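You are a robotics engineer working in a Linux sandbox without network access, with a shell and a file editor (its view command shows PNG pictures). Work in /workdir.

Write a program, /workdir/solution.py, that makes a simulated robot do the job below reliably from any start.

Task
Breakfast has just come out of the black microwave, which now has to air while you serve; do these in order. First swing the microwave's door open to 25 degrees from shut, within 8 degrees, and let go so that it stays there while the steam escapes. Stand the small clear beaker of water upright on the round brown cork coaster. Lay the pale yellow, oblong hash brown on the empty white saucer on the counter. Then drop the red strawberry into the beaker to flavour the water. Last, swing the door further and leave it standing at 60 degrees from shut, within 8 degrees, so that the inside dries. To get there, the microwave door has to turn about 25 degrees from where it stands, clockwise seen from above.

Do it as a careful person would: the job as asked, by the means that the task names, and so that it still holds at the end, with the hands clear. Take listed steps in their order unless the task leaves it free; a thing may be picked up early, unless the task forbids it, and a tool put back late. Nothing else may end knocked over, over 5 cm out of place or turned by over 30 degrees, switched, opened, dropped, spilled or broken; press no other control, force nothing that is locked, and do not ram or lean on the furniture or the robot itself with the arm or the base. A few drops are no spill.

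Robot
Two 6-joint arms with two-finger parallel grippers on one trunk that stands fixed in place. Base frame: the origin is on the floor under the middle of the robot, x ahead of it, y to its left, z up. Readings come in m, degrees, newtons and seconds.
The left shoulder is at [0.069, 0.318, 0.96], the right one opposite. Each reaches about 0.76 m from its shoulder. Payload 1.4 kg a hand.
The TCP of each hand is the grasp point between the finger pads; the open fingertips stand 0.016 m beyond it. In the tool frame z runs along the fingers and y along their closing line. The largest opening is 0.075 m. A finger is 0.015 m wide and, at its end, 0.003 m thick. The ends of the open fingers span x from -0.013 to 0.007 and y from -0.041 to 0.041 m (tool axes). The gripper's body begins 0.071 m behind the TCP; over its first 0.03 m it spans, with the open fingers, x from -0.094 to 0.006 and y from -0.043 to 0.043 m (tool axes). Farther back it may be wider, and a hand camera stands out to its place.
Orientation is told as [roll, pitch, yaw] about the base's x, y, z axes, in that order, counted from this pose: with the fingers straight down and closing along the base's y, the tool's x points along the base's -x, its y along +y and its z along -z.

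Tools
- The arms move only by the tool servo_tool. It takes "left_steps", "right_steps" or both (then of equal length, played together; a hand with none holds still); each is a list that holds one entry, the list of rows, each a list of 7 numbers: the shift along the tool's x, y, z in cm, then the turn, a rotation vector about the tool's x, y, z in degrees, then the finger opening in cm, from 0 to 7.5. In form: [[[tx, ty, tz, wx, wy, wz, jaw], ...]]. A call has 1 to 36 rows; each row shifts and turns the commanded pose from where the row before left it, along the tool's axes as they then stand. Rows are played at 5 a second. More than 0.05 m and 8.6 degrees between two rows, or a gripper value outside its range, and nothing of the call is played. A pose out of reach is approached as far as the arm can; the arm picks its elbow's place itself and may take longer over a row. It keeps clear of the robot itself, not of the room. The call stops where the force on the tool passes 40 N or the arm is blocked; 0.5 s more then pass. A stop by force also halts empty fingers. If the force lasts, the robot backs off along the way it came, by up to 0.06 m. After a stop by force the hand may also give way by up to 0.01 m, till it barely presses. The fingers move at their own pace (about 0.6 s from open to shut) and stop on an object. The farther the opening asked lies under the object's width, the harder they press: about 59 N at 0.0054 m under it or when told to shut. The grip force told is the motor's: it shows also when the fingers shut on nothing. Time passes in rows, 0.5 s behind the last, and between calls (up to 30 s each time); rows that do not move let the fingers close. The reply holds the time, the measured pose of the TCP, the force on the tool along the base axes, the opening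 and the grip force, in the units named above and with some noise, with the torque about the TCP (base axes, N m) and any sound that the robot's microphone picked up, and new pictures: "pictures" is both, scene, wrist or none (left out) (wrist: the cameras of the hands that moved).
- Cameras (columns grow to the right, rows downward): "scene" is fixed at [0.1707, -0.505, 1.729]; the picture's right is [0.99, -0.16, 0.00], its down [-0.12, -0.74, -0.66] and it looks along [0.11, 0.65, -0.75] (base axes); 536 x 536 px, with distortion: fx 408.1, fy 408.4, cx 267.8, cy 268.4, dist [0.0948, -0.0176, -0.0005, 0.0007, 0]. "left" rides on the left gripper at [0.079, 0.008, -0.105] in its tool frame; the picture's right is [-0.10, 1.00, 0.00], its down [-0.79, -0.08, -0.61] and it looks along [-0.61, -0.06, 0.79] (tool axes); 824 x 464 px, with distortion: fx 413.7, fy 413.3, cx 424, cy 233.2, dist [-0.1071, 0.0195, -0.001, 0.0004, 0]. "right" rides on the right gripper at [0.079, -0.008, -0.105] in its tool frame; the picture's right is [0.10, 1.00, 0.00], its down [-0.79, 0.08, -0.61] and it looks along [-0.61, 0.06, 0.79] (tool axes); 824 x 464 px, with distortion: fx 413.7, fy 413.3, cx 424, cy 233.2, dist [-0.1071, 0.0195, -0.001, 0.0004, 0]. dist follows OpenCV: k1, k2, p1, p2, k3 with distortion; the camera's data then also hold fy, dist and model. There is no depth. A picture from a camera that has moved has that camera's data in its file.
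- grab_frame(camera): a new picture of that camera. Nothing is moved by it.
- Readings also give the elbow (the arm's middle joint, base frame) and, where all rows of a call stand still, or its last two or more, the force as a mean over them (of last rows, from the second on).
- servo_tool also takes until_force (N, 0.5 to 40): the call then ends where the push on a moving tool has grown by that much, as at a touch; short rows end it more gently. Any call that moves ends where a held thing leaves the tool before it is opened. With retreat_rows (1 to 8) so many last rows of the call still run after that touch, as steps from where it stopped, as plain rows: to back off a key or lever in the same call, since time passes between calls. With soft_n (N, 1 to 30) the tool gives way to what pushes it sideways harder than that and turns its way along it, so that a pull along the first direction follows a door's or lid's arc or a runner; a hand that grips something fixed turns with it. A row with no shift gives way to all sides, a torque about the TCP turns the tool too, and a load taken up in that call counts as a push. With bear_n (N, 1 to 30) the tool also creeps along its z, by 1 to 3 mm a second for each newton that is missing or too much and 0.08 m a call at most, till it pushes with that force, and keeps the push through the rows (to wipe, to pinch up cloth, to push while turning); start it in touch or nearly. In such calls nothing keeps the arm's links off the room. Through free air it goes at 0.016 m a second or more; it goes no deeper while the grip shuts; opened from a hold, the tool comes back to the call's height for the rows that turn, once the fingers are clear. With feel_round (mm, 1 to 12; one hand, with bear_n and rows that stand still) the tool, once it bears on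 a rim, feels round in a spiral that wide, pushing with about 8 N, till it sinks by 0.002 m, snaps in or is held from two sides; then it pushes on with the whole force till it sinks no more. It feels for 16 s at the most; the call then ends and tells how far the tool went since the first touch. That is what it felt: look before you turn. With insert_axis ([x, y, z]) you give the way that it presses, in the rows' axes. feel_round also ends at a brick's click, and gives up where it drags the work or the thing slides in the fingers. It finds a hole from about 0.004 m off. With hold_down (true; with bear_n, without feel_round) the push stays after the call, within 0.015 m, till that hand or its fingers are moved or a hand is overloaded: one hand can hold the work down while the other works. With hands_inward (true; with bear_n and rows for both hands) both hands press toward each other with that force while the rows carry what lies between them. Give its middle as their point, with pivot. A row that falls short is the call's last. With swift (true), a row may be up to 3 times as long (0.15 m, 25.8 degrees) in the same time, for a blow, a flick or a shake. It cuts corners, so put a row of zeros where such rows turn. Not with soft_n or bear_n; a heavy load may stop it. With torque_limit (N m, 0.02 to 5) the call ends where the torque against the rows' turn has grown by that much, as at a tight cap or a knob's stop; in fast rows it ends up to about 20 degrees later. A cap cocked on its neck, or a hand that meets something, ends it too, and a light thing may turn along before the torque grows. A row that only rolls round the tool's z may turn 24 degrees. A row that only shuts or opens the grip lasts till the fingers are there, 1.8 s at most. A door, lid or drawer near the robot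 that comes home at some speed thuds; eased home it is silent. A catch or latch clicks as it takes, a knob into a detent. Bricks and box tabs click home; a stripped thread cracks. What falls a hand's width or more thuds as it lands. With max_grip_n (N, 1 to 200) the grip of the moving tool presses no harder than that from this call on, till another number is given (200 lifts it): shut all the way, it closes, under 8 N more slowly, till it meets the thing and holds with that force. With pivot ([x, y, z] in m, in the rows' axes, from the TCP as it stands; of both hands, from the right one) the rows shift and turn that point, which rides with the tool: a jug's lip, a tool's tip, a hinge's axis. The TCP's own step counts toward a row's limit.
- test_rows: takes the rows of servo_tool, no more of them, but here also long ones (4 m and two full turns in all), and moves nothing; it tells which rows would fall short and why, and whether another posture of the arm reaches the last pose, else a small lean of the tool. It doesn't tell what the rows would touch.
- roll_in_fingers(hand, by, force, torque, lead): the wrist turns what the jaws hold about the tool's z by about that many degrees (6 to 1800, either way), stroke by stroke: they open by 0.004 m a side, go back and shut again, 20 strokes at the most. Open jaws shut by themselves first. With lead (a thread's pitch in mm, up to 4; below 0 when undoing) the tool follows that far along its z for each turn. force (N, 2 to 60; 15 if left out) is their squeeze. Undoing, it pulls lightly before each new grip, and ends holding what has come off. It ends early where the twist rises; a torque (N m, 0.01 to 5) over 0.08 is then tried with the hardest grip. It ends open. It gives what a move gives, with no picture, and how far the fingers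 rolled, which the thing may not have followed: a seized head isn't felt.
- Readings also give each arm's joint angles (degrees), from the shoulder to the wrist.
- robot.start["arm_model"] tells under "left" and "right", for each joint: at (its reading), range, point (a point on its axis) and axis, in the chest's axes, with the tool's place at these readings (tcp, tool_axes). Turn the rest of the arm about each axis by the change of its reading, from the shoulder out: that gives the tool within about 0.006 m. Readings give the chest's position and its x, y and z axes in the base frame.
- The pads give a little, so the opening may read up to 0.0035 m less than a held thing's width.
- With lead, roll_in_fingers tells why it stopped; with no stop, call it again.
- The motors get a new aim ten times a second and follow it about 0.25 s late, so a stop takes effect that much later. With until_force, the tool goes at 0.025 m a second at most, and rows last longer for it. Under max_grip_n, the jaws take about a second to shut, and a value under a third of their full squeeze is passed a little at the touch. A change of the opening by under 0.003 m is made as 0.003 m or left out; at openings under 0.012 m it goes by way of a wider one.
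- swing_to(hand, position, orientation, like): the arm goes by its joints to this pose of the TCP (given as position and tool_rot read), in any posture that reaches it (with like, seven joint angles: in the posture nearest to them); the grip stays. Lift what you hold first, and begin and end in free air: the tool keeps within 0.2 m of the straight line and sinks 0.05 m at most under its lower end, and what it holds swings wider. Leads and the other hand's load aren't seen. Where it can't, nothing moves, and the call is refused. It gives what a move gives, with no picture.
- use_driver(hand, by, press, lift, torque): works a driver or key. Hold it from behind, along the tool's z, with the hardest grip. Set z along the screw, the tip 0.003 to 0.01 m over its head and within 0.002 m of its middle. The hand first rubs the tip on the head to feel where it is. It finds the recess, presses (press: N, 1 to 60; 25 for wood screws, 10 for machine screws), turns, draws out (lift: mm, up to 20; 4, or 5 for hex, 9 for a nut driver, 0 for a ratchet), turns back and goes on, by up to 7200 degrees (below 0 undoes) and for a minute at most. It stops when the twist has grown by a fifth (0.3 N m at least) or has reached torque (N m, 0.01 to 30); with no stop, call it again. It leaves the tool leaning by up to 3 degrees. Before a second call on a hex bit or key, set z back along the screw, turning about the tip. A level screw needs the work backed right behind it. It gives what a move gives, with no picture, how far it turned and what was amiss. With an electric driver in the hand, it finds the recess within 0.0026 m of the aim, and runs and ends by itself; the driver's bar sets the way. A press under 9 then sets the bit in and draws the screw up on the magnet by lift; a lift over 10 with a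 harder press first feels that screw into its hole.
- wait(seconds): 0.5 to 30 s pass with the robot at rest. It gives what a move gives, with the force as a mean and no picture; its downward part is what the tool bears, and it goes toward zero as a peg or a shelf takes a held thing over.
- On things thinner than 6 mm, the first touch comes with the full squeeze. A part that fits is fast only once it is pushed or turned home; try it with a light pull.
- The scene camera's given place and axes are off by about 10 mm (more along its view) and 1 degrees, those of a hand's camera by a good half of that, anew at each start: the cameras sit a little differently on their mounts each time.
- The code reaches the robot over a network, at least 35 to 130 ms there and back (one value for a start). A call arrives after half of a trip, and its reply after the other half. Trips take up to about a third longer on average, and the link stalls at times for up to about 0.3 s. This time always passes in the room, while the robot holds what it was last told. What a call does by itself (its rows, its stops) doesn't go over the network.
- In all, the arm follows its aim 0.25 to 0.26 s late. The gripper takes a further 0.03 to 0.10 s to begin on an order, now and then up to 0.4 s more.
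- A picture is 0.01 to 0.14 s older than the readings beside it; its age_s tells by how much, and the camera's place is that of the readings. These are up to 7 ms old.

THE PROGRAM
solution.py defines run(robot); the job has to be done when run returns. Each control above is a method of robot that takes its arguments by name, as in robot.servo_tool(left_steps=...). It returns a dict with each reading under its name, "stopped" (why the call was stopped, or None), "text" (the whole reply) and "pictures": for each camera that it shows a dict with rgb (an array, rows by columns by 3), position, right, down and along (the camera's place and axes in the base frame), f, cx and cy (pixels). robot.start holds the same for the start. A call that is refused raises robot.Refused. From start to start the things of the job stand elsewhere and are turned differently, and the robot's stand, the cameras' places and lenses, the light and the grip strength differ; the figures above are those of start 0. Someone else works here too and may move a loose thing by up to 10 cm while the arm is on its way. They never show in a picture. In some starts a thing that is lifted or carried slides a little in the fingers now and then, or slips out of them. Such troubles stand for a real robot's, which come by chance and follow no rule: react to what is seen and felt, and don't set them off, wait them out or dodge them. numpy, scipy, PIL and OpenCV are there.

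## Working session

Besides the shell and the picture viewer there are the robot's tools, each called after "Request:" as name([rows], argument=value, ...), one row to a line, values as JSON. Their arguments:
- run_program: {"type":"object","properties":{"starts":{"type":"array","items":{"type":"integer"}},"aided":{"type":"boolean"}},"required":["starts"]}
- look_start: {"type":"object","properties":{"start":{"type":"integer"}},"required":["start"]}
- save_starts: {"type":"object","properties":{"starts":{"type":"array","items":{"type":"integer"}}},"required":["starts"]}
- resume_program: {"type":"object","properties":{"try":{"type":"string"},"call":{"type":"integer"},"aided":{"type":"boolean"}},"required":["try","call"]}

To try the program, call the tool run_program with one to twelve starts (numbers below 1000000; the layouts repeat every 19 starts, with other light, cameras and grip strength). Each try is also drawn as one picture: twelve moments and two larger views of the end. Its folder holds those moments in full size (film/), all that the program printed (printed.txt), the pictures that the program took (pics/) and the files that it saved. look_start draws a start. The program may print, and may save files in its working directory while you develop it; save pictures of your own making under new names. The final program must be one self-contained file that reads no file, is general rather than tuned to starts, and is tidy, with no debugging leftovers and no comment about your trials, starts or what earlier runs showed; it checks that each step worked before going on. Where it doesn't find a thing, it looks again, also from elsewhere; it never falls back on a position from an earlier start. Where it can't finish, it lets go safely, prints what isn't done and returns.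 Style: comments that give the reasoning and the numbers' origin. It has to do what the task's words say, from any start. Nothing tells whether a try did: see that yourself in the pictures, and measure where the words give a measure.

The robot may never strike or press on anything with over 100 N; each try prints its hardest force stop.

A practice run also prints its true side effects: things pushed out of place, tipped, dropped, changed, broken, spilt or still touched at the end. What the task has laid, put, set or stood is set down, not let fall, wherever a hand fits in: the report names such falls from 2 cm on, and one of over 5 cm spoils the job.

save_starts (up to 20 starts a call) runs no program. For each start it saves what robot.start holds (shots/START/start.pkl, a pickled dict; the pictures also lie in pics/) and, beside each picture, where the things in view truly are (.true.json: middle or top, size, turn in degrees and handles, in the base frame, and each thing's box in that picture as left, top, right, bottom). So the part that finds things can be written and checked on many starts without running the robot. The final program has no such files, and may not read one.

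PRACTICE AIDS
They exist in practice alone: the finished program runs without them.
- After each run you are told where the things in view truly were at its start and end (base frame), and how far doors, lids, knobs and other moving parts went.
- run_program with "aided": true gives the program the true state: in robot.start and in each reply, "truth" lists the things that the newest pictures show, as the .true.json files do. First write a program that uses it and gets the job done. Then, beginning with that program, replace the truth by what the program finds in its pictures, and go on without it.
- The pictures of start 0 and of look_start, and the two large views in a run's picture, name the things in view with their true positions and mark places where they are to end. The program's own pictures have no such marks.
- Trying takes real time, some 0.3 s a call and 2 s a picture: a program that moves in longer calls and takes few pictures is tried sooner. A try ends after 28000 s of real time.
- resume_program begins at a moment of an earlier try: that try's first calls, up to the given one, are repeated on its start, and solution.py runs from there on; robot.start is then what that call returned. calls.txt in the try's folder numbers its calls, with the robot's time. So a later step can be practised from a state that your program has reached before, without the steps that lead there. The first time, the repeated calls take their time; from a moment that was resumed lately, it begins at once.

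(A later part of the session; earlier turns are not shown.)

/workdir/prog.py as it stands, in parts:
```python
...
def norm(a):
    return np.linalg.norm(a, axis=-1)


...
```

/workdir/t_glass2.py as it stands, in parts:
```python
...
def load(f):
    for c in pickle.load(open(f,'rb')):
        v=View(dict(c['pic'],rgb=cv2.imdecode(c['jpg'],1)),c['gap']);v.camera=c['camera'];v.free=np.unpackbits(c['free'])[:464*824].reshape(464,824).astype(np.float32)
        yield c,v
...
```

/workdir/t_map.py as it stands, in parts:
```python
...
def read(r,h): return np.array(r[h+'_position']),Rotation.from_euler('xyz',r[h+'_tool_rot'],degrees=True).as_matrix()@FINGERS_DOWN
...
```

```bash
cd /workdir && cat > door_film.py <<'E'
"""door angle in the film frames (scene camera), independent of the program's estimate"""
import sys,glob,json,numpy as np,cv2
from scipy.spatial.transform import Rotation as R
def proj(c,P):
    A=np.array([c['right'],c['down'],c['along']]);L=(P-c['position'])@A.T;x,y=(L[...,0]/L[...,2]),(L[...,1]/L[...,2])
    k1,k2,p1,p2,_=c['dist'];r=x*x+y*y;q=1+k1*r+k2*r*r
    return np.stack([c['f']*(x*q+2*p1*x*y+p2*(r+2*x*x))+c['cx'],c['fy']*(y*q+2*p2*x*y+p1*(r+2*y*y))+c['cy']],-1)
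def lines(h,a):
    t=np.linspace(.12,1,40)[:,None];E=[]
    for p,q in (([0,0,.297],[0,-.385,.297]),([.028,0,.297],[.028,-.385,.297]),([0,0,.015],[0,-.385,.015]),([0,-.385,.015],[0,-.385,.297]),([-.038,-.357,.065],[-.038,-.357,.247])):
        E.append((np.array(p)*(1-t)+np.array(q)*t)@R.from_euler('z',-a,degrees=True).as_matrix().T+h)
    return np.array(E)
def resp(G,px):
    d=px[:,-1]-px[:,0];n=d[:,::-1]*[1,-1]/np.linalg.norm(d,axis=1)[:,None]
    s=lambda im:cv2.remap(im,px.astype(np.float32),None,cv2.INTER_LINEAR)
    return np.minimum(abs(s(G[0])*n[:,:1]+s(G[1])*n[:,1:]),.25).mean()
def grad(f):
    g=cv2.GaussianBlur(np.log(cv2.imread(f,0).astype(np.float32)+12),(0,0),1.0);return cv2.Sobel(g,-1,1,0)/8,cv2.Sobel(g,-1,0,1)/8
tiles=[]
for d in sorted(sum([glob.glob('runs/'+a+'*') for a in sys.argv[1:]],[])):
    c=json.load(open(d+'/pics/000_scene.json'));F=sorted(glob.glob(d+'/film/*.png'));G=[grad(f) for f in F]
    lay=int(d.split('start')[1])%19
    T=json.load(open(glob.glob('shots/%d/**/*scene.true.json'%lay,recursive=True)[0]))
    T=T if isinstance(T,list) else next(v for v in T.values() if isinstance(v,list))
    doors=[t for t in T if t.get('name')=='microwave door']
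    m=doors[0].get('centre') or doors[0].get('middle')
    h=np.array([m[0]-.014,m[1]+.1925,.85])
    # the camera's error as a pixel shift, from the shut door in the first frame and the open one in the last
    offs=[(u,v) for u in range(-22,23) for v in range(-22,23)]
    P0=proj(c,lines(h,0));PE=[proj(c,lines(h,a)) for a in (59,60,61)]
    o=max(offs,key=lambda o:resp(G[0],P0+o)+max(resp(G[-1],p+o) for p in PE))
    A=np.arange(0,75,.5);PA=[proj(c,lines(h,a))+o for a in A]
    ang=[A[np.argmax([resp(g,p) for p in PA])] for g in G]
    print(d[5:],' '.join('%s:%.1f'%(f.split('_')[-1][:-4],a) for f,a in zip(F,ang)))
    im=cv2.imread(F[7])
    for a,col in ((17,(0,0,255)),(25,(0,255,0)),(33,(0,0,255))):
        for l in (proj(c,lines(h,a))+o)[[0,3]]: cv2.polylines(im,[l.astype(np.int32)],False,col,1,cv2.LINE_AA)
    tiles.append(cv2.resize(im,(400,400),interpolation=cv2.INTER_AREA))
tiles+=[0*tiles[0]]*(-len(tiles)%4)
cv2.imwrite('v/a.png',np.vstack([np.hstack(tiles[i:i+4]) for i in range(0,len(tiles),4)]))
E
ls shots/0 shots/0/pics 2>/dev/null | head -20; python door_film.py 039
```

```text
shots/0:
pics
start.pkl

shots/0/pics:
000_left.json
000_left.png
000_left.true.json
000_right.json
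000_right.png
000_right.true.json
000_scene.json
000_scene.png
000_scene.true.json
039_start13300 0s:28.0 18s:0.0 39s:0.0 60s:34.5 78s:1.5 101s:1.5 115s:1.5 134s:1.5 174s:1.5 205s:1.5 244s:1.5 282s:22.0
039_start13301 0s:42.0 19s:0.0 36s:0.0 50s:0.0 71s:0.0 91s:10.5 112s:10.5 138s:10.5 167s:10.5 189s:10.5 232s:10.5 265s:11.5
039_start13302 0s:57.0 17s:57.0 41s:57.0 53s:57.0 73s:57.0 92s:57.0 113s:57.0 135s:57.0 158s:57.0 198s:57.0 243s:57.0 289s:57.0
039_start13303 0s:55.5 18s:55.5 47s:55.5 63s:35.0 83s:3.0 111s:3.0 133s:3.0 173s:3.0 225s:3.0 267s:3.0 352s:3.0 393s:26.0
039_start13304 0s:4.0 18s:52.0 40s:12.5 56s:15.5 75s:12.0 94s:12.0 118s:12.0 145s:13.0 172s:12.5 208s:12.0 261s:12.0 304s:60.5
039_start13305 0s:0.0 17s:1.0 40s:16.5 52s:1.0 72s:16.0 89s:16.0 110s:9.0 134s:12.0 175s:9.5 199s:8.5 235s:13.0 272s:58.0
039_start13306 0s:49.0 17s:50.0 40s:50.0 61s:0.0 80s:0.0 102s:0.0 121s:0.0 148s:0.0 175s:0.0 228s:0.0 282s:0.0 330s:30.0
039_start13307 0s:0.0 16s:0.0 41s:0.0 63s:0.0 82s:0.0 105s:0.0 141s:0.0 172s:0.0 202s:0.0 238s:0.0 325s:0.0 374s:2.0
```

View /workdir/v/a.png

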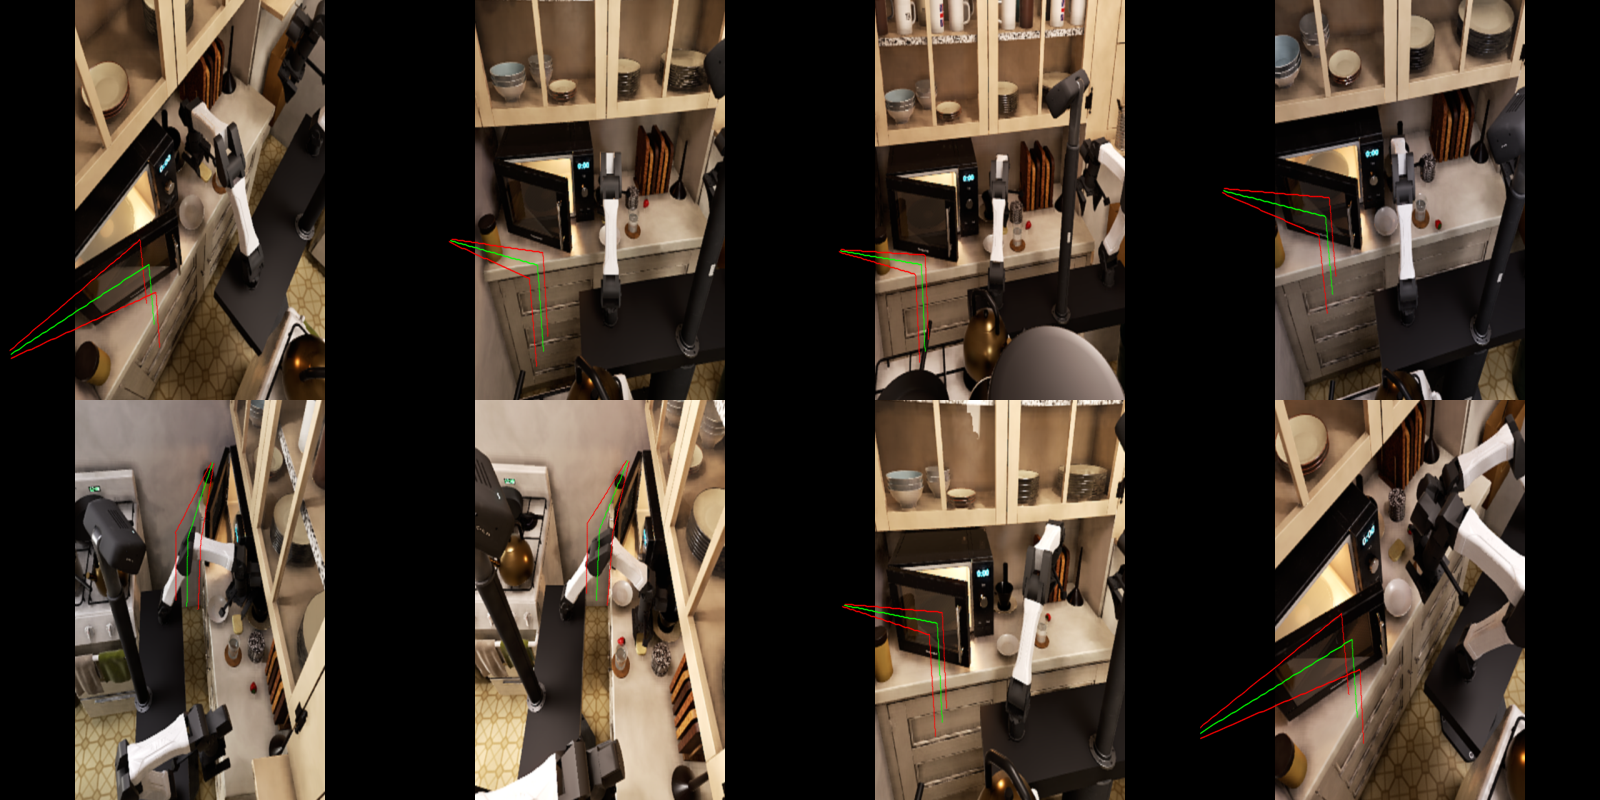

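```bash
cd /workdir && python -c "
import cv2,json
print(cv2.imread('runs/039_start13307/film/07_172s.png').shape, cv2.imread('runs/039_start13307/pics/000_scene.png').shape)
print(str(json.load(open('shots/7/pics/000_scene.true.json')))[:500])"
```

```text
(400, 640, 3) (536, 536, 3)
{'time_s': 0.0, 'things': [{'name': 'microwave door', 'centre': [0.493, 0.626, 1.006], 'handles': [[0.441, 0.461, 1.006]], 'moves': 'turns', 'axis': [0.0, 0.0, -1.0], 'pivot': [0.479, 0.818, 1.0], 'now': 0.0, 'shut_open': [0.0, 100.0], 'box': [-3, 199, 195, 388]}, {'name': 'water beaker', 'centre': [0.473, -0.03, 0.89], 'size': [0.06, 0.057, 0.08], 'yaw': 78.0, 'tilt': 0, 'foot_top_z': [0.85, 0.93], 'box': [303, 91, 329, 129]}, {'name': 'cork coaster', 'centre': [0.376, 0.162, 0.853], 'size': [0
```

```bash
cd /workdir && python - <<'E'
s=open('door_film.py').read()
s=s.replace("def grad(f):\n    g=cv2.GaussianBlur(np.log(cv2.imread(f,0).astype","def rd(f,k=1): return cv2.resize(cv2.imread(f,k)[:,120:520],(536,536),interpolation=cv2.INTER_CUBIC)\ndef grad(f):\n    g=cv2.GaussianBlur(np.log(rd(f,0).astype")
s=s.replace("im=cv2.imread(F[7])","im=rd(F[7])")
open('door_film.py','w').write(s)
E
python door_film.py 039
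```

```text
039_start13300 0s:0.0 18s:0.0 39s:0.0 60s:26.0 78s:25.0 101s:25.0 115s:25.0 134s:25.0 174s:25.0 205s:25.0 244s:25.0 282s:61.0
039_start13301 0s:0.0 19s:0.0 36s:0.0 50s:0.0 71s:24.0 91s:23.5 112s:23.5 138s:23.5 167s:23.5 189s:23.5 232s:23.5 265s:61.0
039_start13302 0s:0.0 17s:0.0 41s:0.0 53s:0.0 73s:22.0 92s:22.0 113s:22.0 135s:22.0 158s:22.0 198s:24.5 243s:22.0 289s:59.0
039_start13303 0s:0.0 18s:0.0 47s:0.0 63s:0.5 83s:24.5 111s:24.5 133s:24.5 173s:24.5 225s:24.5 267s:24.5 352s:24.5 393s:61.0
039_start13304 0s:0.0 18s:0.0 40s:0.0 56s:0.0 75s:24.0 94s:24.0 118s:24.0 145s:24.0 172s:24.5 208s:24.0 261s:24.0 304s:59.0
039_start13305 0s:0.0 17s:0.0 40s:0.0 52s:0.0 72s:15.0 89s:15.0 110s:15.0 134s:19.0 175s:12.0 199s:14.5 235s:19.0 272s:60.0
039_start13306 0s:0.5 17s:0.0 40s:0.0 61s:24.5 80s:24.5 102s:24.5 121s:24.5 148s:24.5 175s:24.5 228s:24.5 282s:24.5 330s:61.0
039_start13307 0s:0.0 16s:0.0 41s:0.0 63s:25.5 82s:25.5 105s:25.5 141s:25.5 172s:25.5 202s:25.5 238s:25.5 325s:25.5 374s:59.0
```

View /workdir/v/a.png

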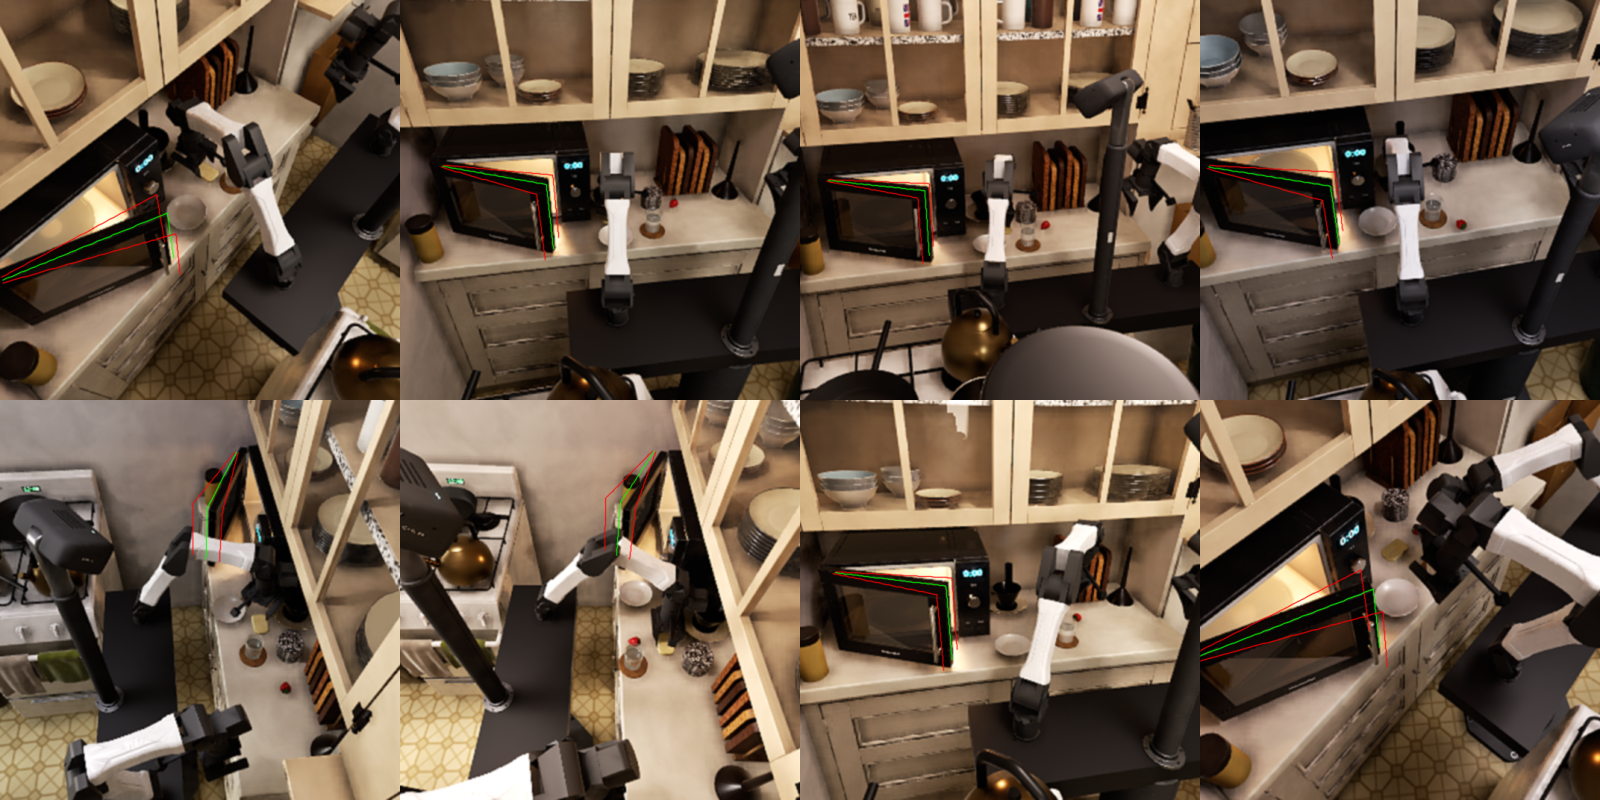

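```bash
cd /workdir && awk '$2>228 && $2<240' runs/039_start13305/calls.txt | head -3; printf 'def run(robot):\n    pass\n' > solution.py
```

```text
129 229.5 s servo_tool
130 230.4 s servo_tool
131 232.0 s servo_tool
```

Request:
resume_program(try="039_start13305", call=131)

```text
start 13305: the program ran to its end; ended at 232 s after 0 calls; force stops 0; side effects: strawberry is still touched; picture: runs/040_start13305/film.png
truly, at the start (base frame, m): microwave door middle [0.493, 0.676, 1.006], turned to 0.0 degrees (shut 0.0, open 100.0); water beaker middle [0.382, -0.134, 0.89], turned -27.0 degrees; cork coaster middle [0.36, 0.11, 0.853], turned 87.0 degrees; hash brown middle [0.473, 0.182, 0.858], turned -92.0 degrees; side saucer middle [0.384, 0.389, 0.863], turned -91.0 degrees; strawberry middle [0.367, 0.19, 0.865], turned -15.0 degrees; microwave time dial middle [0.468, 0.427, 1.012], turned to 0.0 degrees (shut 0.0, open 330.0); funnel middle [0.6, -0.223, 0.97], turned -90.0 degrees; stone coaster middle [0.556, 0.117, 0.888], turned -90.0 degrees; stone coaster middle [0.556, 0.117, 0.877], turned -90.0 degrees; stone coaster middle [0.557, 0.115, 0.899], turned -90.0 degrees; stone coaster middle [0.556, 0.115, 0.91], turned -90.0 degrees; stone coaster middle [0.557, 0.114, 0.866], turned -90.0 degrees; saucer middle [0.618, 0.27, 0.863], turned -80.0 degrees; stone coaster middle [0.559, 0.114, 0.855], turned -90.0 degrees; coffee dripper middle [0.623, 0.268, 0.946], turned -20.0 degrees
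truly, at the end (base frame, m): microwave door middle [0.414, 0.687, 1.006], turned to 24.1 degrees (shut 0.0, open 100.0); water beaker middle [0.357, 0.111, 0.896], turned -27.0 degrees; cork coaster middle [0.36, 0.11, 0.853], turned 86.0 degrees; hash brown middle [0.386, 0.387, 0.873], turned -54.0 degrees; side saucer middle [0.384, 0.389, 0.863], turned -91.0 degrees; strawberry middle [0.358, 0.105, 0.949], turned -17.0 degrees; stone coaster middle [0.556, 0.115, 0.91], turned -90.0 degrees; stone coaster middle [0.557, 0.115, 0.899], turned -90.0 degrees; stone coaster middle [0.556, 0.117, 0.888], turned -90.0 degrees; stone coaster middle [0.556, 0.117, 0.877], turned -90.0 degrees; stone coaster middle [0.557, 0.114, 0.866], turned -90.0 degrees; stone coaster middle [0.559, 0.114, 0.855], turned -90.0 degrees; saucer middle [0.618, 0.27, 0.863], turned -80.0 degrees; microwave start button middle [0.477, 0.404, 0.901], slid to -0.0 (shut 0.0, open 0.002); coffee dripper middle [0.623, 0.268, 0.946], turned -20.0 degrees; serving board middle [0.678, 0.026, 0.987], turned -90.0 degrees
truly, parts that move: microwave door turns from 0 (shut) to 100 (open) degrees: 0 at the start, 0 to 24.2 on the way, 24.1 at the end; microwave time dial turns from 0 (shut) to 330 (open) degrees: 0 at the start, 0 to 0 on the way, 0 at the end; microwave start button slides from 0 (shut) to 2 (open) mm: -0 at the start, -0 to -0 on the way, -0 at the end
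```

```bash
cd /workdir && cp /tmp/solution_final_039.py solution.py && cmp solution.py runs/039_start13300/solution.py && wc -l solution.py
```

```text
2328 solution.py
```

Request:
run_program(starts=[13308,13309,13310,13311,13312,13313,13314,13315])

```text
start 13308: the program ran to its end; ended at 250 s after 137 calls; force stops 0; side effects: none; picture: runs/041_start13308/film.png
truly, at the start (base frame, m): microwave door middle [0.493, 0.626, 1.006], turned to 0.0 degrees (shut 0.0, open 100.0); water beaker middle [0.475, -0.005, 0.89], turned -88.0 degrees; cork coaster middle [0.365, 0.116, 0.853], turned 4.0 degrees; hash brown middle [0.488, 0.18, 0.858], turned -90.0 degrees; side saucer middle [0.375, 0.263, 0.863], turned 167.0 degrees; strawberry middle [0.361, -0.008, 0.865], turned -156.0 degrees; microwave start button middle [0.477, 0.355, 0.901], slid to -0.0 (shut 0.0, open 0.002); microwave stop button middle [0.477, 0.399, 0.901], slid to -0.0 (shut 0.0, open 0.002); microwave time dial middle [0.468, 0.377, 1.012], turned to 0.0 degrees (shut 0.0, open 330.0); stone coaster middle [0.562, 0.067, 0.888], turned -90.0 degrees; stone coaster middle [0.562, 0.067, 0.877], turned -90.0 degrees; stone coaster middle [0.563, 0.065, 0.899], turned -90.0 degrees; saucer middle [0.623, 0.22, 0.863], turned -80.0 degrees; stone coaster middle [0.562, 0.065, 0.91], turned -90.0 degrees; stone coaster middle [0.563, 0.064, 0.866], turned -90.0 degrees; stone coaster middle [0.565, 0.064, 0.855], turned -90.0 degrees
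truly, at the end (base frame, m): microwave door middle [0.32, 0.709, 1.006], turned to 59.7 degrees (shut 0.0, open 100.0); water beaker middle [0.366, 0.117, 0.896], turned -88.0 degrees; cork coaster middle [0.365, 0.116, 0.853], turned 4.0 degrees; hash brown middle [0.375, 0.262, 0.873], turned -130.0 degrees; side saucer middle [0.375, 0.263, 0.863], turned 167.0 degrees; strawberry middle [0.364, 0.122, 0.907], turned 2.0 degrees; toothpick canister middle [0.385, 0.865, 0.925], turned -90.0 degrees; utensil holder middle [0.433, -0.548, 1.237], turned -90.0 degrees; funnel middle [0.606, -0.273, 0.97], turned -90.0 degrees; table fork middle [0.445, -0.537, 1.263], turned 92.0 degrees; kettle lid middle [-0.225, 0.4, 1.06], turned -90.0 degrees; stove kettle middle [-0.237, 0.39, 1.034], turned -140.0 degrees
truly, parts that move: microwave door turns from 0 (shut) to 100 (open) degrees: 0 at the start, 0 to 59.7 on the way, 59.7 at the end; microwave start button slides from 0 (shut) to 2 (open) mm: -0 at the start, -0 to -0 on the way, -0 at the end; microwave stop button slides from 0 (shut) to 2 (open) mm: -0 at the start, -0 to -0 on the way, -0 at the end; microwave time dial turns from 0 (shut) to 330 (open) degrees: 0 at the start, 0 to 0 on the way, 0 at the end; microwave turntable turns from 0 (shut) to 90 (open) degrees: 0 at the start, 0 to 0 on the way, 0 at the end

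start 13309: the program ran to its end; ended at 272 s after 146 calls; force stops 0; side effects: none; picture: runs/041_start13309/film.png
truly, at the start (base frame, m): microwave door middle [0.493, 0.626, 1.006], turned to 0.0 degrees (shut 0.0, open 100.0); water beaker middle [0.42, -0.089, 0.89], turned 129.0 degrees; cork coaster middle [0.377, 0.081, 0.853], turned -86.0 degrees; hash brown middle [0.547, 0.18, 0.858], turned -90.0 degrees; side saucer middle [0.402, 0.267, 0.863], turned 55.0 degrees; strawberry middle [0.427, 0.002, 0.865], turned -29.0 degrees; microwave start button middle [0.477, 0.355, 0.901], slid to -0.0 (shut 0.0, open 0.002); microwave stop button middle [0.477, 0.399, 0.901], slid to -0.0 (shut 0.0, open 0.002); microwave time dial middle [0.468, 0.377, 1.012], turned to 0.0 degrees (shut 0.0, open 330.0); funnel middle [0.665, -0.273, 0.97], turned -90.0 degrees; saucer middle [0.682, 0.22, 0.863], turned -80.0 degrees; stone coaster middle [0.621, 0.067, 0.888], turned -90.0 degrees; stone coaster middle [0.621, 0.067, 0.877], turned -90.0 degrees; stone coaster middle [0.621, 0.065, 0.91], turned -90.0 degrees; stone coaster middle [0.622, 0.065, 0.899], turned -90.0 degrees; stone coaster middle [0.622, 0.064, 0.866], turned -90.0 degrees
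truly, at the end (base frame, m): microwave door middle [0.32, 0.71, 1.006], turned to 60.2 degrees (shut 0.0, open 100.0); water beaker middle [0.377, 0.082, 0.896], turned 129.0 degrees; cork coaster middle [0.377, 0.081, 0.853], turned -86.0 degrees; hash brown middle [0.402, 0.265, 0.873], turned -131.0 degrees; side saucer middle [0.402, 0.267, 0.863], turned 55.0 degrees; strawberry middle [0.375, 0.077, 0.913], turned -41.0 degrees; toothpick canister middle [0.385, 0.865, 0.925], turned -90.0 degrees; kettle lid middle [-0.225, 0.4, 1.06], turned -90.0 degrees; stove kettle middle [-0.237, 0.39, 1.034], turned -140.0 degrees
truly, parts that move: microwave door turns from 0 (shut) to 100 (open) degrees: 0 at the start, 0 to 60.2 on the way, 60.2 at the end; microwave start button slides from 0 (shut) to 2 (open) mm: -0 at the start, -0 to -0 on the way, -0 at the end; microwave stop button slides from 0 (shut) to 2 (open) mm: -0 at the start, -0 to -0 on the way, -0 at the end; microwave time dial turns from 0 (shut) to 330 (open) degrees: 0 at the start, 0 to 0 on the way, 0 at the end; microwave turntable turns from 0 (shut) to 90 (open) degrees: 0 at the start, 0 to 0 on the way, 0 at the end

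start 13310: the program ran to its end; ended at 291 s after 152 calls; force stops 0; side effects: none; picture: runs/041_start13310/film.png
truly, at the start (base frame, m): microwave door middle [0.493, 0.626, 1.006], turned to -0.0 degrees (shut 0.0, open 100.0); water beaker middle [0.407, -0.109, 0.89], turned -153.0 degrees; cork coaster middle [0.362, 0.167, 0.853], turned -101.0 degrees; hash brown middle [0.498, 0.088, 0.858], turned -84.0 degrees; side saucer middle [0.418, 0.335, 0.863], turned 95.0 degrees; strawberry middle [0.396, 0.001, 0.865], turned 154.0 degrees; toothpick canister middle [0.385, 0.865, 0.925], turned -90.0 degrees; funnel middle [0.633, -0.257, 0.97], turned -90.0 degrees; microwave stop button middle [0.477, 0.399, 0.901], slid to -0.0 (shut 0.0, open 0.002); microwave start button middle [0.477, 0.355, 0.901], slid to -0.0 (shut 0.0, open 0.002); microwave time dial middle [0.468, 0.377, 1.012], turned to 0.0 degrees (shut 0.0, open 330.0); jute shopping bag middle [0.414, -0.68, 0.805], turned -90.0 degrees; serving board middle [0.71, -0.168, 0.97], turned -90.0 degrees; serving board middle [0.71, -0.136, 0.963], turned -90.0 degrees
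truly, at the end (base frame, m): microwave door middle [0.319, 0.712, 1.006], turned to 60.7 degrees (shut 0.0, open 100.0); water beaker middle [0.363, 0.171, 0.896], turned -153.0 degrees; cork coaster middle [0.362, 0.167, 0.853], turned -101.0 degrees; hash brown middle [0.413, 0.335, 0.872], turned -2.0 degrees; side saucer middle [0.418, 0.335, 0.863], turned 95.0 degrees; strawberry middle [0.361, 0.166, 0.913], turned 156.0 degrees; kettle lid middle [-0.225, 0.4, 1.06], turned -90.0 degrees; stove kettle middle [-0.237, 0.39, 1.034], turned -140.0 degrees; funnel middle [0.633, -0.257, 0.97], turned -90.0 degrees; toothpick canister middle [0.385, 0.865, 0.925], turned -90.0 degrees; frying pan middle [-0.312, 0.67, 0.963], turned -15.0 degrees
truly, parts that move: microwave door turns from 0 (shut) to 100 (open) degrees: -0 at the start, -0 to 60.7 on the way, 60.7 at the end; microwave stop button slides from 0 (shut) to 2 (open) mm: -0 at the start, -0 to -0 on the way, -0 at the end; microwave start button slides from 0 (shut) to 2 (open) mm: -0 at the start, -0 to -0 on the way, -0 at the end; microwave time dial turns from 0 (shut) to 330 (open) degrees: 0 at the start, 0 to 0 on the way, 0 at the end; microwave turntable turns from 0 (shut) to 90 (open) degrees: 0 at the start, 0 to 0 on the way, 0 at the end

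start 13311: the program ran to its end; ended at 294 s after 152 calls; force stops 0; side effects: none; picture: runs/041_start13311/film.png
truly, at the start (base frame, m): microwave door middle [0.443, 0.676, 1.006], turned to 0.0 degrees (shut 0.0, open 100.0); water beaker middle [0.38, -0.07, 0.89], turned 35.0 degrees; cork coaster middle [0.398, 0.116, 0.853], turned -27.0 degrees; hash brown middle [0.48, 0.245, 0.858], turned -49.0 degrees; side saucer middle [0.352, 0.41, 0.863], turned -56.0 degrees; strawberry middle [0.546, 0.009, 0.865], turned -151.0 degrees; funnel middle [0.62, -0.223, 0.97], turned -90.0 degrees; serving board middle [0.698, -0.134, 0.97], turned -90.0 degrees; toothpick canister middle [0.335, 0.915, 0.925], turned -90.0 degrees; serving board middle [0.698, -0.102, 0.963], turned -90.0 degrees; board rack middle [0.698, -0.054, 0.915], turned -90.0 degrees; serving board middle [0.698, -0.07, 0.985], turned -90.0 degrees; serving board middle [0.698, -0.038, 0.968], turned -90.0 degrees; serving board middle [0.698, -0.006, 0.961], turned -90.0 degrees; stone coaster middle [0.577, 0.114, 0.866], turned -90.0 degrees; stone coaster middle [0.576, 0.115, 0.91], turned -90.0 degrees
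truly, at the end (base frame, m): microwave door middle [0.272, 0.756, 1.006], turned to 58.8 degrees (shut 0.0, open 100.0); water beaker middle [0.399, 0.118, 0.896], turned 36.0 degrees; cork coaster middle [0.398, 0.116, 0.853], turned -27.0 degrees; side saucer middle [0.352, 0.41, 0.863], turned -56.0 degrees; strawberry middle [0.398, 0.122, 0.913], turned -155.0 degrees; kettle lid middle [-0.275, 0.45, 1.06], turned -90.0 degrees; stove kettle middle [-0.287, 0.44, 1.034], turned -140.0 degrees; funnel middle [0.62, -0.223, 0.97], turned -90.0 degrees; toothpick canister middle [0.335, 0.915, 0.925], turned -90.0 degrees; frying pan middle [-0.362, 0.72, 0.963], turned -15.0 degrees
truly, parts that move: microwave door turns from 0 (shut) to 100 (open) degrees: 0 at the start, 0 to 58.8 on the way, 58.8 at the end; microwave turntable turns from 0 (shut) to 90 (open) degrees: 0 at the start, 0 to 0 on the way, 0 at the end; microwave time dial turns from 0 (shut) to 330 (open) degrees: 0 at the start, 0 to 0 on the way, 0 at the end; microwave start button slides from 0 (shut) to 2 (open) mm: -0 at the start, -0 to -0 on the way, -0 at the end; microwave stop button slides from 0 (shut) to 2 (open) mm: -0 at the start, -0 to -0 on the way, -0 at the end

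start 13312: the program ran to its end; ended at 279 s after 148 calls; force stops 0; side effects: none; picture: runs/041_start13312/film.png
truly, at the start (base frame, m): microwave door middle [0.443, 0.626, 1.006], turned to 0.0 degrees (shut 0.0, open 100.0); water beaker middle [0.327, -0.121, 0.89], turned 142.0 degrees; cork coaster middle [0.368, 0.078, 0.853], turned -51.0 degrees; hash brown middle [0.482, 0.18, 0.858], turned -90.0 degrees; side saucer middle [0.332, 0.267, 0.863], turned -15.0 degrees; strawberry middle [0.362, -0.042, 0.865], turned 176.0 degrees; toothpick canister middle [0.335, 0.865, 0.925], turned -90.0 degrees; funnel middle [0.599, -0.273, 0.97], turned -90.0 degrees; microwave time dial middle [0.418, 0.377, 1.012], turned to 0.0 degrees (shut 0.0, open 330.0); serving board middle [0.677, -0.184, 0.97], turned -90.0 degrees; serving board middle [0.677, -0.152, 0.963], turned -90.0 degrees; microwave turntable middle [0.601, 0.618, 0.898], turned to 0.0 degrees (shut 0.0, open 90.0); board rack middle [0.677, -0.104, 0.915], turned -90.0 degrees; jute shopping bag middle [0.364, -0.68, 0.805], turned -90.0 degrees; serving board middle [0.677, -0.12, 0.985], turned -90.0 degrees; utensil holder middle [0.383, -0.548, 1.237], turned -90.0 degrees
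truly, at the end (base frame, m): microwave door middle [0.269, 0.711, 1.006], turned to 60.5 degrees (shut 0.0, open 100.0); water beaker middle [0.368, 0.081, 0.896], turned 143.0 degrees; cork coaster middle [0.368, 0.078, 0.853], turned -51.0 degrees; hash brown middle [0.333, 0.263, 0.872], turned -90.0 degrees; side saucer middle [0.332, 0.267, 0.863], turned -15.0 degrees; strawberry middle [0.371, 0.088, 0.904], turned -179.0 degrees; kettle lid middle [-0.275, 0.4, 1.06], turned -90.0 degrees; stove kettle middle [-0.287, 0.39, 1.034], turned -140.0 degrees; utensil holder middle [0.383, -0.548, 1.237], turned -90.0 degrees; funnel middle [0.599, -0.273, 0.97], turned -90.0 degrees; toothpick canister middle [0.335, 0.865, 0.925], turned -90.0 degrees; frying pan middle [-0.362, 0.67, 0.963], turned -15.0 degrees
truly, parts that move: microwave door turns from 0 (shut) to 100 (open) degrees: 0 at the start, 0 to 60.5 on the way, 60.5 at the end; microwave time dial turns from 0 (shut) to 330 (open) degrees: 0 at the start, 0 to 0 on the way, 0 at the end; microwave turntable turns from 0 (shut) to 90 (open) degrees: 0 at the start, 0 to 0 on the way, 0 at the end; microwave stop button slides from 0 (shut) to 2 (open) mm: -0 at the start, -0 to -0 on the way, -0 at the end; microwave start button slides from 0 (shut) to 2 (open) mm: -0 at the start, -0 to -0 on the way, -0 at the end

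start 13313: the program ran to its end; ended at 301 s after 164 calls; force stops 0; side effects: none; picture: runs/041_start13313/film.png
truly, at the start (base frame, m): microwave door middle [0.493, 0.626, 1.006], turned to 0.0 degrees (shut 0.0, open 100.0); water beaker middle [0.466, -0.064, 0.89], turned 164.0 degrees; cork coaster middle [0.357, 0.0, 0.853], turned 103.0 degrees; hash brown middle [0.541, 0.18, 0.858], turned -90.0 degrees; side saucer middle [0.395, 0.274, 0.863], turned -10.0 degrees; strawberry middle [0.431, 0.094, 0.865], turned -26.0 degrees; microwave start button middle [0.477, 0.355, 0.901], slid to -0.0 (shut 0.0, open 0.002); microwave stop button middle [0.477, 0.399, 0.901], slid to -0.0 (shut 0.0, open 0.002); microwave time dial middle [0.468, 0.377, 1.012], turned to 0.0 degrees (shut 0.0, open 330.0); funnel middle [0.658, -0.273, 0.97], turned -90.0 degrees; saucer middle [0.676, 0.22, 0.863], turned -80.0 degrees; stone coaster middle [0.614, 0.067, 0.888], turned -90.0 degrees; stone coaster middle [0.614, 0.067, 0.877], turned -90.0 degrees; stone coaster middle [0.614, 0.065, 0.91], turned -90.0 degrees; stone coaster middle [0.615, 0.065, 0.899], turned -90.0 degrees; stone coaster middle [0.615, 0.064, 0.866], turned -90.0 degrees
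truly, at the end (base frame, m): microwave door middle [0.319, 0.711, 1.006], turned to 60.3 degrees (shut 0.0, open 100.0); water beaker middle [0.354, -0.001, 0.896], turned 164.0 degrees; cork coaster middle [0.357, 0.0, 0.853], turned 103.0 degrees; hash brown middle [0.396, 0.274, 0.873], turned -60.0 degrees; side saucer middle [0.395, 0.274, 0.863], turned -10.0 degrees; strawberry middle [0.348, 0.002, 0.904], turned -3.0 degrees; toothpick canister middle [0.385, 0.865, 0.925], turned -90.0 degrees; kettle lid middle [-0.225, 0.4, 1.06], turned -90.0 degrees; stove kettle middle [-0.237, 0.39, 1.034], turned -140.0 degrees
truly, parts that move: microwave door turns from 0 (shut) to 100 (open) degrees: 0 at the start, 0 to 60.3 on the way, 60.3 at the end; microwave start button slides from 0 (shut) to 2 (open) mm: -0 at the start, -0 to -0 on the way, -0 at the end; microwave stop button slides from 0 (shut) to 2 (open) mm: -0 at the start, -0 to -0 on the way, -0 at the end; microwave time dial turns from 0 (shut) to 330 (open) degrees: 0 at the start, 0 to 0 on the way, 0 at the end; microwave turntable turns from 0 (shut) to 90 (open) degrees: 0 at the start, 0 to 0 on the way, 0 at the end
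Trouble: the hash brown is not in front of the hand

start 13314: the program ran to its end; ended at 327 s after 159 calls; force stops 0; side effects: none; picture: runs/041_start13314/film.png
truly, at the start (base frame, m): microwave door middle [0.493, 0.626, 1.006], turned to 0.0 degrees (shut 0.0, open 100.0); water beaker middle [0.38, -0.186, 0.89], turned 94.0 degrees; cork coaster middle [0.367, 0.107, 0.853], turned -169.0 degrees; hash brown middle [0.481, 0.18, 0.858], turned -90.0 degrees; side saucer middle [0.374, 0.292, 0.863], turned -2.0 degrees; strawberry middle [0.447, 0.011, 0.865], turned 123.0 degrees; microwave start button middle [0.477, 0.355, 0.901], slid to -0.0 (shut 0.0, open 0.002); microwave stop button middle [0.477, 0.399, 0.901], slid to -0.0 (shut 0.0, open 0.002); microwave time dial middle [0.468, 0.377, 1.012], turned to 0.0 degrees (shut 0.0, open 330.0); funnel middle [0.599, -0.273, 0.97], turned -90.0 degrees; saucer middle [0.616, 0.22, 0.863], turned -80.0 degrees; stone coaster middle [0.554, 0.067, 0.888], turned -90.0 degrees; stone coaster middle [0.554, 0.067, 0.877], turned -90.0 degrees; stone coaster middle [0.555, 0.065, 0.899], turned -90.0 degrees; stone coaster middle [0.554, 0.065, 0.91], turned -90.0 degrees; stone coaster middle [0.555, 0.064, 0.866], turned -90.0 degrees
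truly, at the end (base frame, m): microwave door middle [0.319, 0.711, 1.006], turned to 60.4 degrees (shut 0.0, open 100.0); water beaker middle [0.368, 0.11, 0.896], turned 138.0 degrees; cork coaster middle [0.367, 0.107, 0.853], turned -170.0 degrees; hash brown middle [0.374, 0.292, 0.873], turned 151.0 degrees; side saucer middle [0.374, 0.292, 0.863], turned -2.0 degrees; strawberry middle [0.375, 0.106, 0.904], turned 119.0 degrees; toothpick canister middle [0.385, 0.865, 0.925], turned -90.0 degrees; funnel middle [0.599, -0.273, 0.97], turned -90.0 degrees; kettle lid middle [-0.225, 0.4, 1.06], turned -90.0 degrees; stove kettle middle [-0.237, 0.39, 1.034], turned -140.0 degrees
truly, parts that move: microwave door turns from 0 (shut) to 100 (open) degrees: 0 at the start, 0 to 60.4 on the way, 60.4 at the end; microwave start button slides from 0 (shut) to 2 (open) mm: -0 at the start, -0 to -0 on the way, -0 at the end; microwave stop button slides from 0 (shut) to 2 (open) mm: -0 at the start, -0 to -0 on the way, -0 at the end; microwave time dial turns from 0 (shut) to 330 (open) degrees: 0 at the start, 0 to 0 on the way, 0 at the end; microwave turntable turns from 0 (shut) to 90 (open) degrees: 0 at the start, 0 to 0 on the way, 0 at the end

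start 13315: the program ran to its end; ended at 368 s after 190 calls; force stops 0; side effects: none; picture: runs/041_start13315/film.png
truly, at the start (base frame, m): microwave door middle [0.493, 0.626, 1.006], turned to 0.0 degrees (shut 0.0, open 100.0); water beaker middle [0.431, -0.173, 0.89], turned -89.0 degrees; cork coaster middle [0.368, 0.168, 0.853], turned -167.0 degrees; hash brown middle [0.466, 0.195, 0.858], turned -101.0 degrees; side saucer middle [0.396, 0.345, 0.863], turned -142.0 degrees; strawberry middle [0.375, -0.045, 0.865], turned 174.0 degrees; microwave start button middle [0.477, 0.355, 0.901], slid to -0.0 (shut 0.0, open 0.002); microwave stop button middle [0.477, 0.399, 0.901], slid to -0.0 (shut 0.0, open 0.002); microwave time dial middle [0.468, 0.377, 1.012], turned to 0.0 degrees (shut 0.0, open 330.0); funnel middle [0.599, -0.273, 0.97], turned -90.0 degrees; saucer middle [0.616, 0.22, 0.863], turned -80.0 degrees; stone coaster middle [0.555, 0.067, 0.888], turned -90.0 degrees; stone coaster middle [0.555, 0.067, 0.877], turned -90.0 degrees; stone coaster middle [0.556, 0.065, 0.899], turned -90.0 degrees; stone coaster middle [0.555, 0.065, 0.91], turned -90.0 degrees; stone coaster middle [0.556, 0.064, 0.866], turned -90.0 degrees
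truly, at the end (base frame, m): microwave door middle [0.32, 0.71, 1.006], turned to 60.1 degrees (shut 0.0, open 100.0); water beaker middle [0.367, 0.168, 0.896], turned -78.0 degrees; cork coaster middle [0.368, 0.168, 0.853], turned -167.0 degrees; hash brown middle [0.395, 0.344, 0.872], turned -161.0 degrees; side saucer middle [0.396, 0.345, 0.863], turned -142.0 degrees; strawberry middle [0.373, 0.172, 0.913], turned 148.0 degrees; toothpick canister middle [0.385, 0.865, 0.925], turned -90.0 degrees; funnel middle [0.599, -0.273, 0.97], turned -90.0 degrees; kettle lid middle [-0.225, 0.4, 1.06], turned -90.0 degrees; stove kettle middle [-0.237, 0.39, 1.034], turned -140.0 degrees
truly, parts that move: microwave door turns from 0 (shut) to 100 (open) degrees: 0 at the start, 0 to 60.1 on the way, 60.1 at the end; microwave start button slides from 0 (shut) to 2 (open) mm: -0 at the start, -0 to -0 on the way, -0 at the end; microwave stop button slides from 0 (shut) to 2 (open) mm: -0 at the start, -0 to -0 on the way, -0 at the end; microwave time dial turns from 0 (shut) to 330 (open) degrees: 0 at the start, 0 to 0 on the way, 0 at the end; microwave turntable turns from 0 (shut) to 90 (open) degrees: 0 at the start, 0 to 0 on the way, 0 at the end
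Trouble: this hold leaves too little room, so the hash brown is taken anew
```

```bash
cd /workdir && python door_film.py 041; ls runs/041_start13311/pics | grep png | tail -16; cat runs/041_start13311/printed.txt; python - <<'E'
import cv2,glob,numpy as np
F=sorted(glob.glob('runs/041_start13311/pics/*left.png')+glob.glob('runs/041_start13311/pics/*right.png'),key=lambda f:f.split('/')[-1])[-12:]
T=[]
for f in F:
    im=cv2.resize(cv2.imread(f),(412,232));cv2.putText(im,f.split('/')[-1],(4,14),0,.5,(0,255,255),1);T.append(im)
cv2.imwrite('v/b.png',np.vstack([np.hstack(T[i:i+3]) for i in range(0,12,3)]))
E
```

```text
041_start13308 0s:0.0 20s:0.0 32s:0.0 51s:0.0 73s:24.0 92s:22.5 109s:22.5 132s:22.5 155s:22.5 189s:25.0 212s:22.5 250s:59.0
041_start13309 0s:0.5 17s:0.5 39s:0.5 51s:0.5 72s:24.5 91s:24.5 110s:24.5 138s:23.5 163s:23.5 186s:23.5 229s:23.5 272s:60.0
041_start13310 0s:0.0 18s:0.0 40s:0.0 60s:23.5 80s:23.5 102s:23.5 114s:23.5 135s:23.5 158s:23.5 208s:23.5 244s:23.5 291s:59.5
041_start13311 0s:2.5 18s:0.0 41s:0.0 52s:0.0 73s:25.5 92s:25.5 114s:25.5 136s:25.5 182s:25.5 210s:25.5 259s:25.5 294s:60.0
041_start13312 0s:0.0 17s:2.0 33s:2.0 51s:2.0 72s:25.0 90s:25.0 105s:25.0 127s:25.0 163s:25.0 196s:25.0 234s:25.0 279s:60.0
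041_start13313 0s:0.5 18s:0.0 40s:0.0 61s:19.5 79s:21.0 96s:21.0 115s:21.0 138s:21.0 164s:21.0 223s:21.0 262s:21.0 301s:0.0
041_start13314 0s:0.0 17s:0.0 41s:0.0 62s:25.0 81s:25.0 103s:25.0 119s:25.0 142s:25.0 192s:25.0 232s:25.0 290s:25.0 327s:61.0
041_start13315 0s:0.0 17s:0.0 40s:0.0 66s:25.5 84s:25.5 109s:25.5 131s:25.5 154s:25.5 201s:25.5 268s:25.5 325s:25.5 368s:61.0
079_right.png
084_left.png
088_left.png
090_left.png
109_left.png
113_left.png
120_left.png
124_left.png
127_left.png
134_left.png
151_left.png
154_left.png
163_left.png
167_left.png
180_left.png
182_left.png
```

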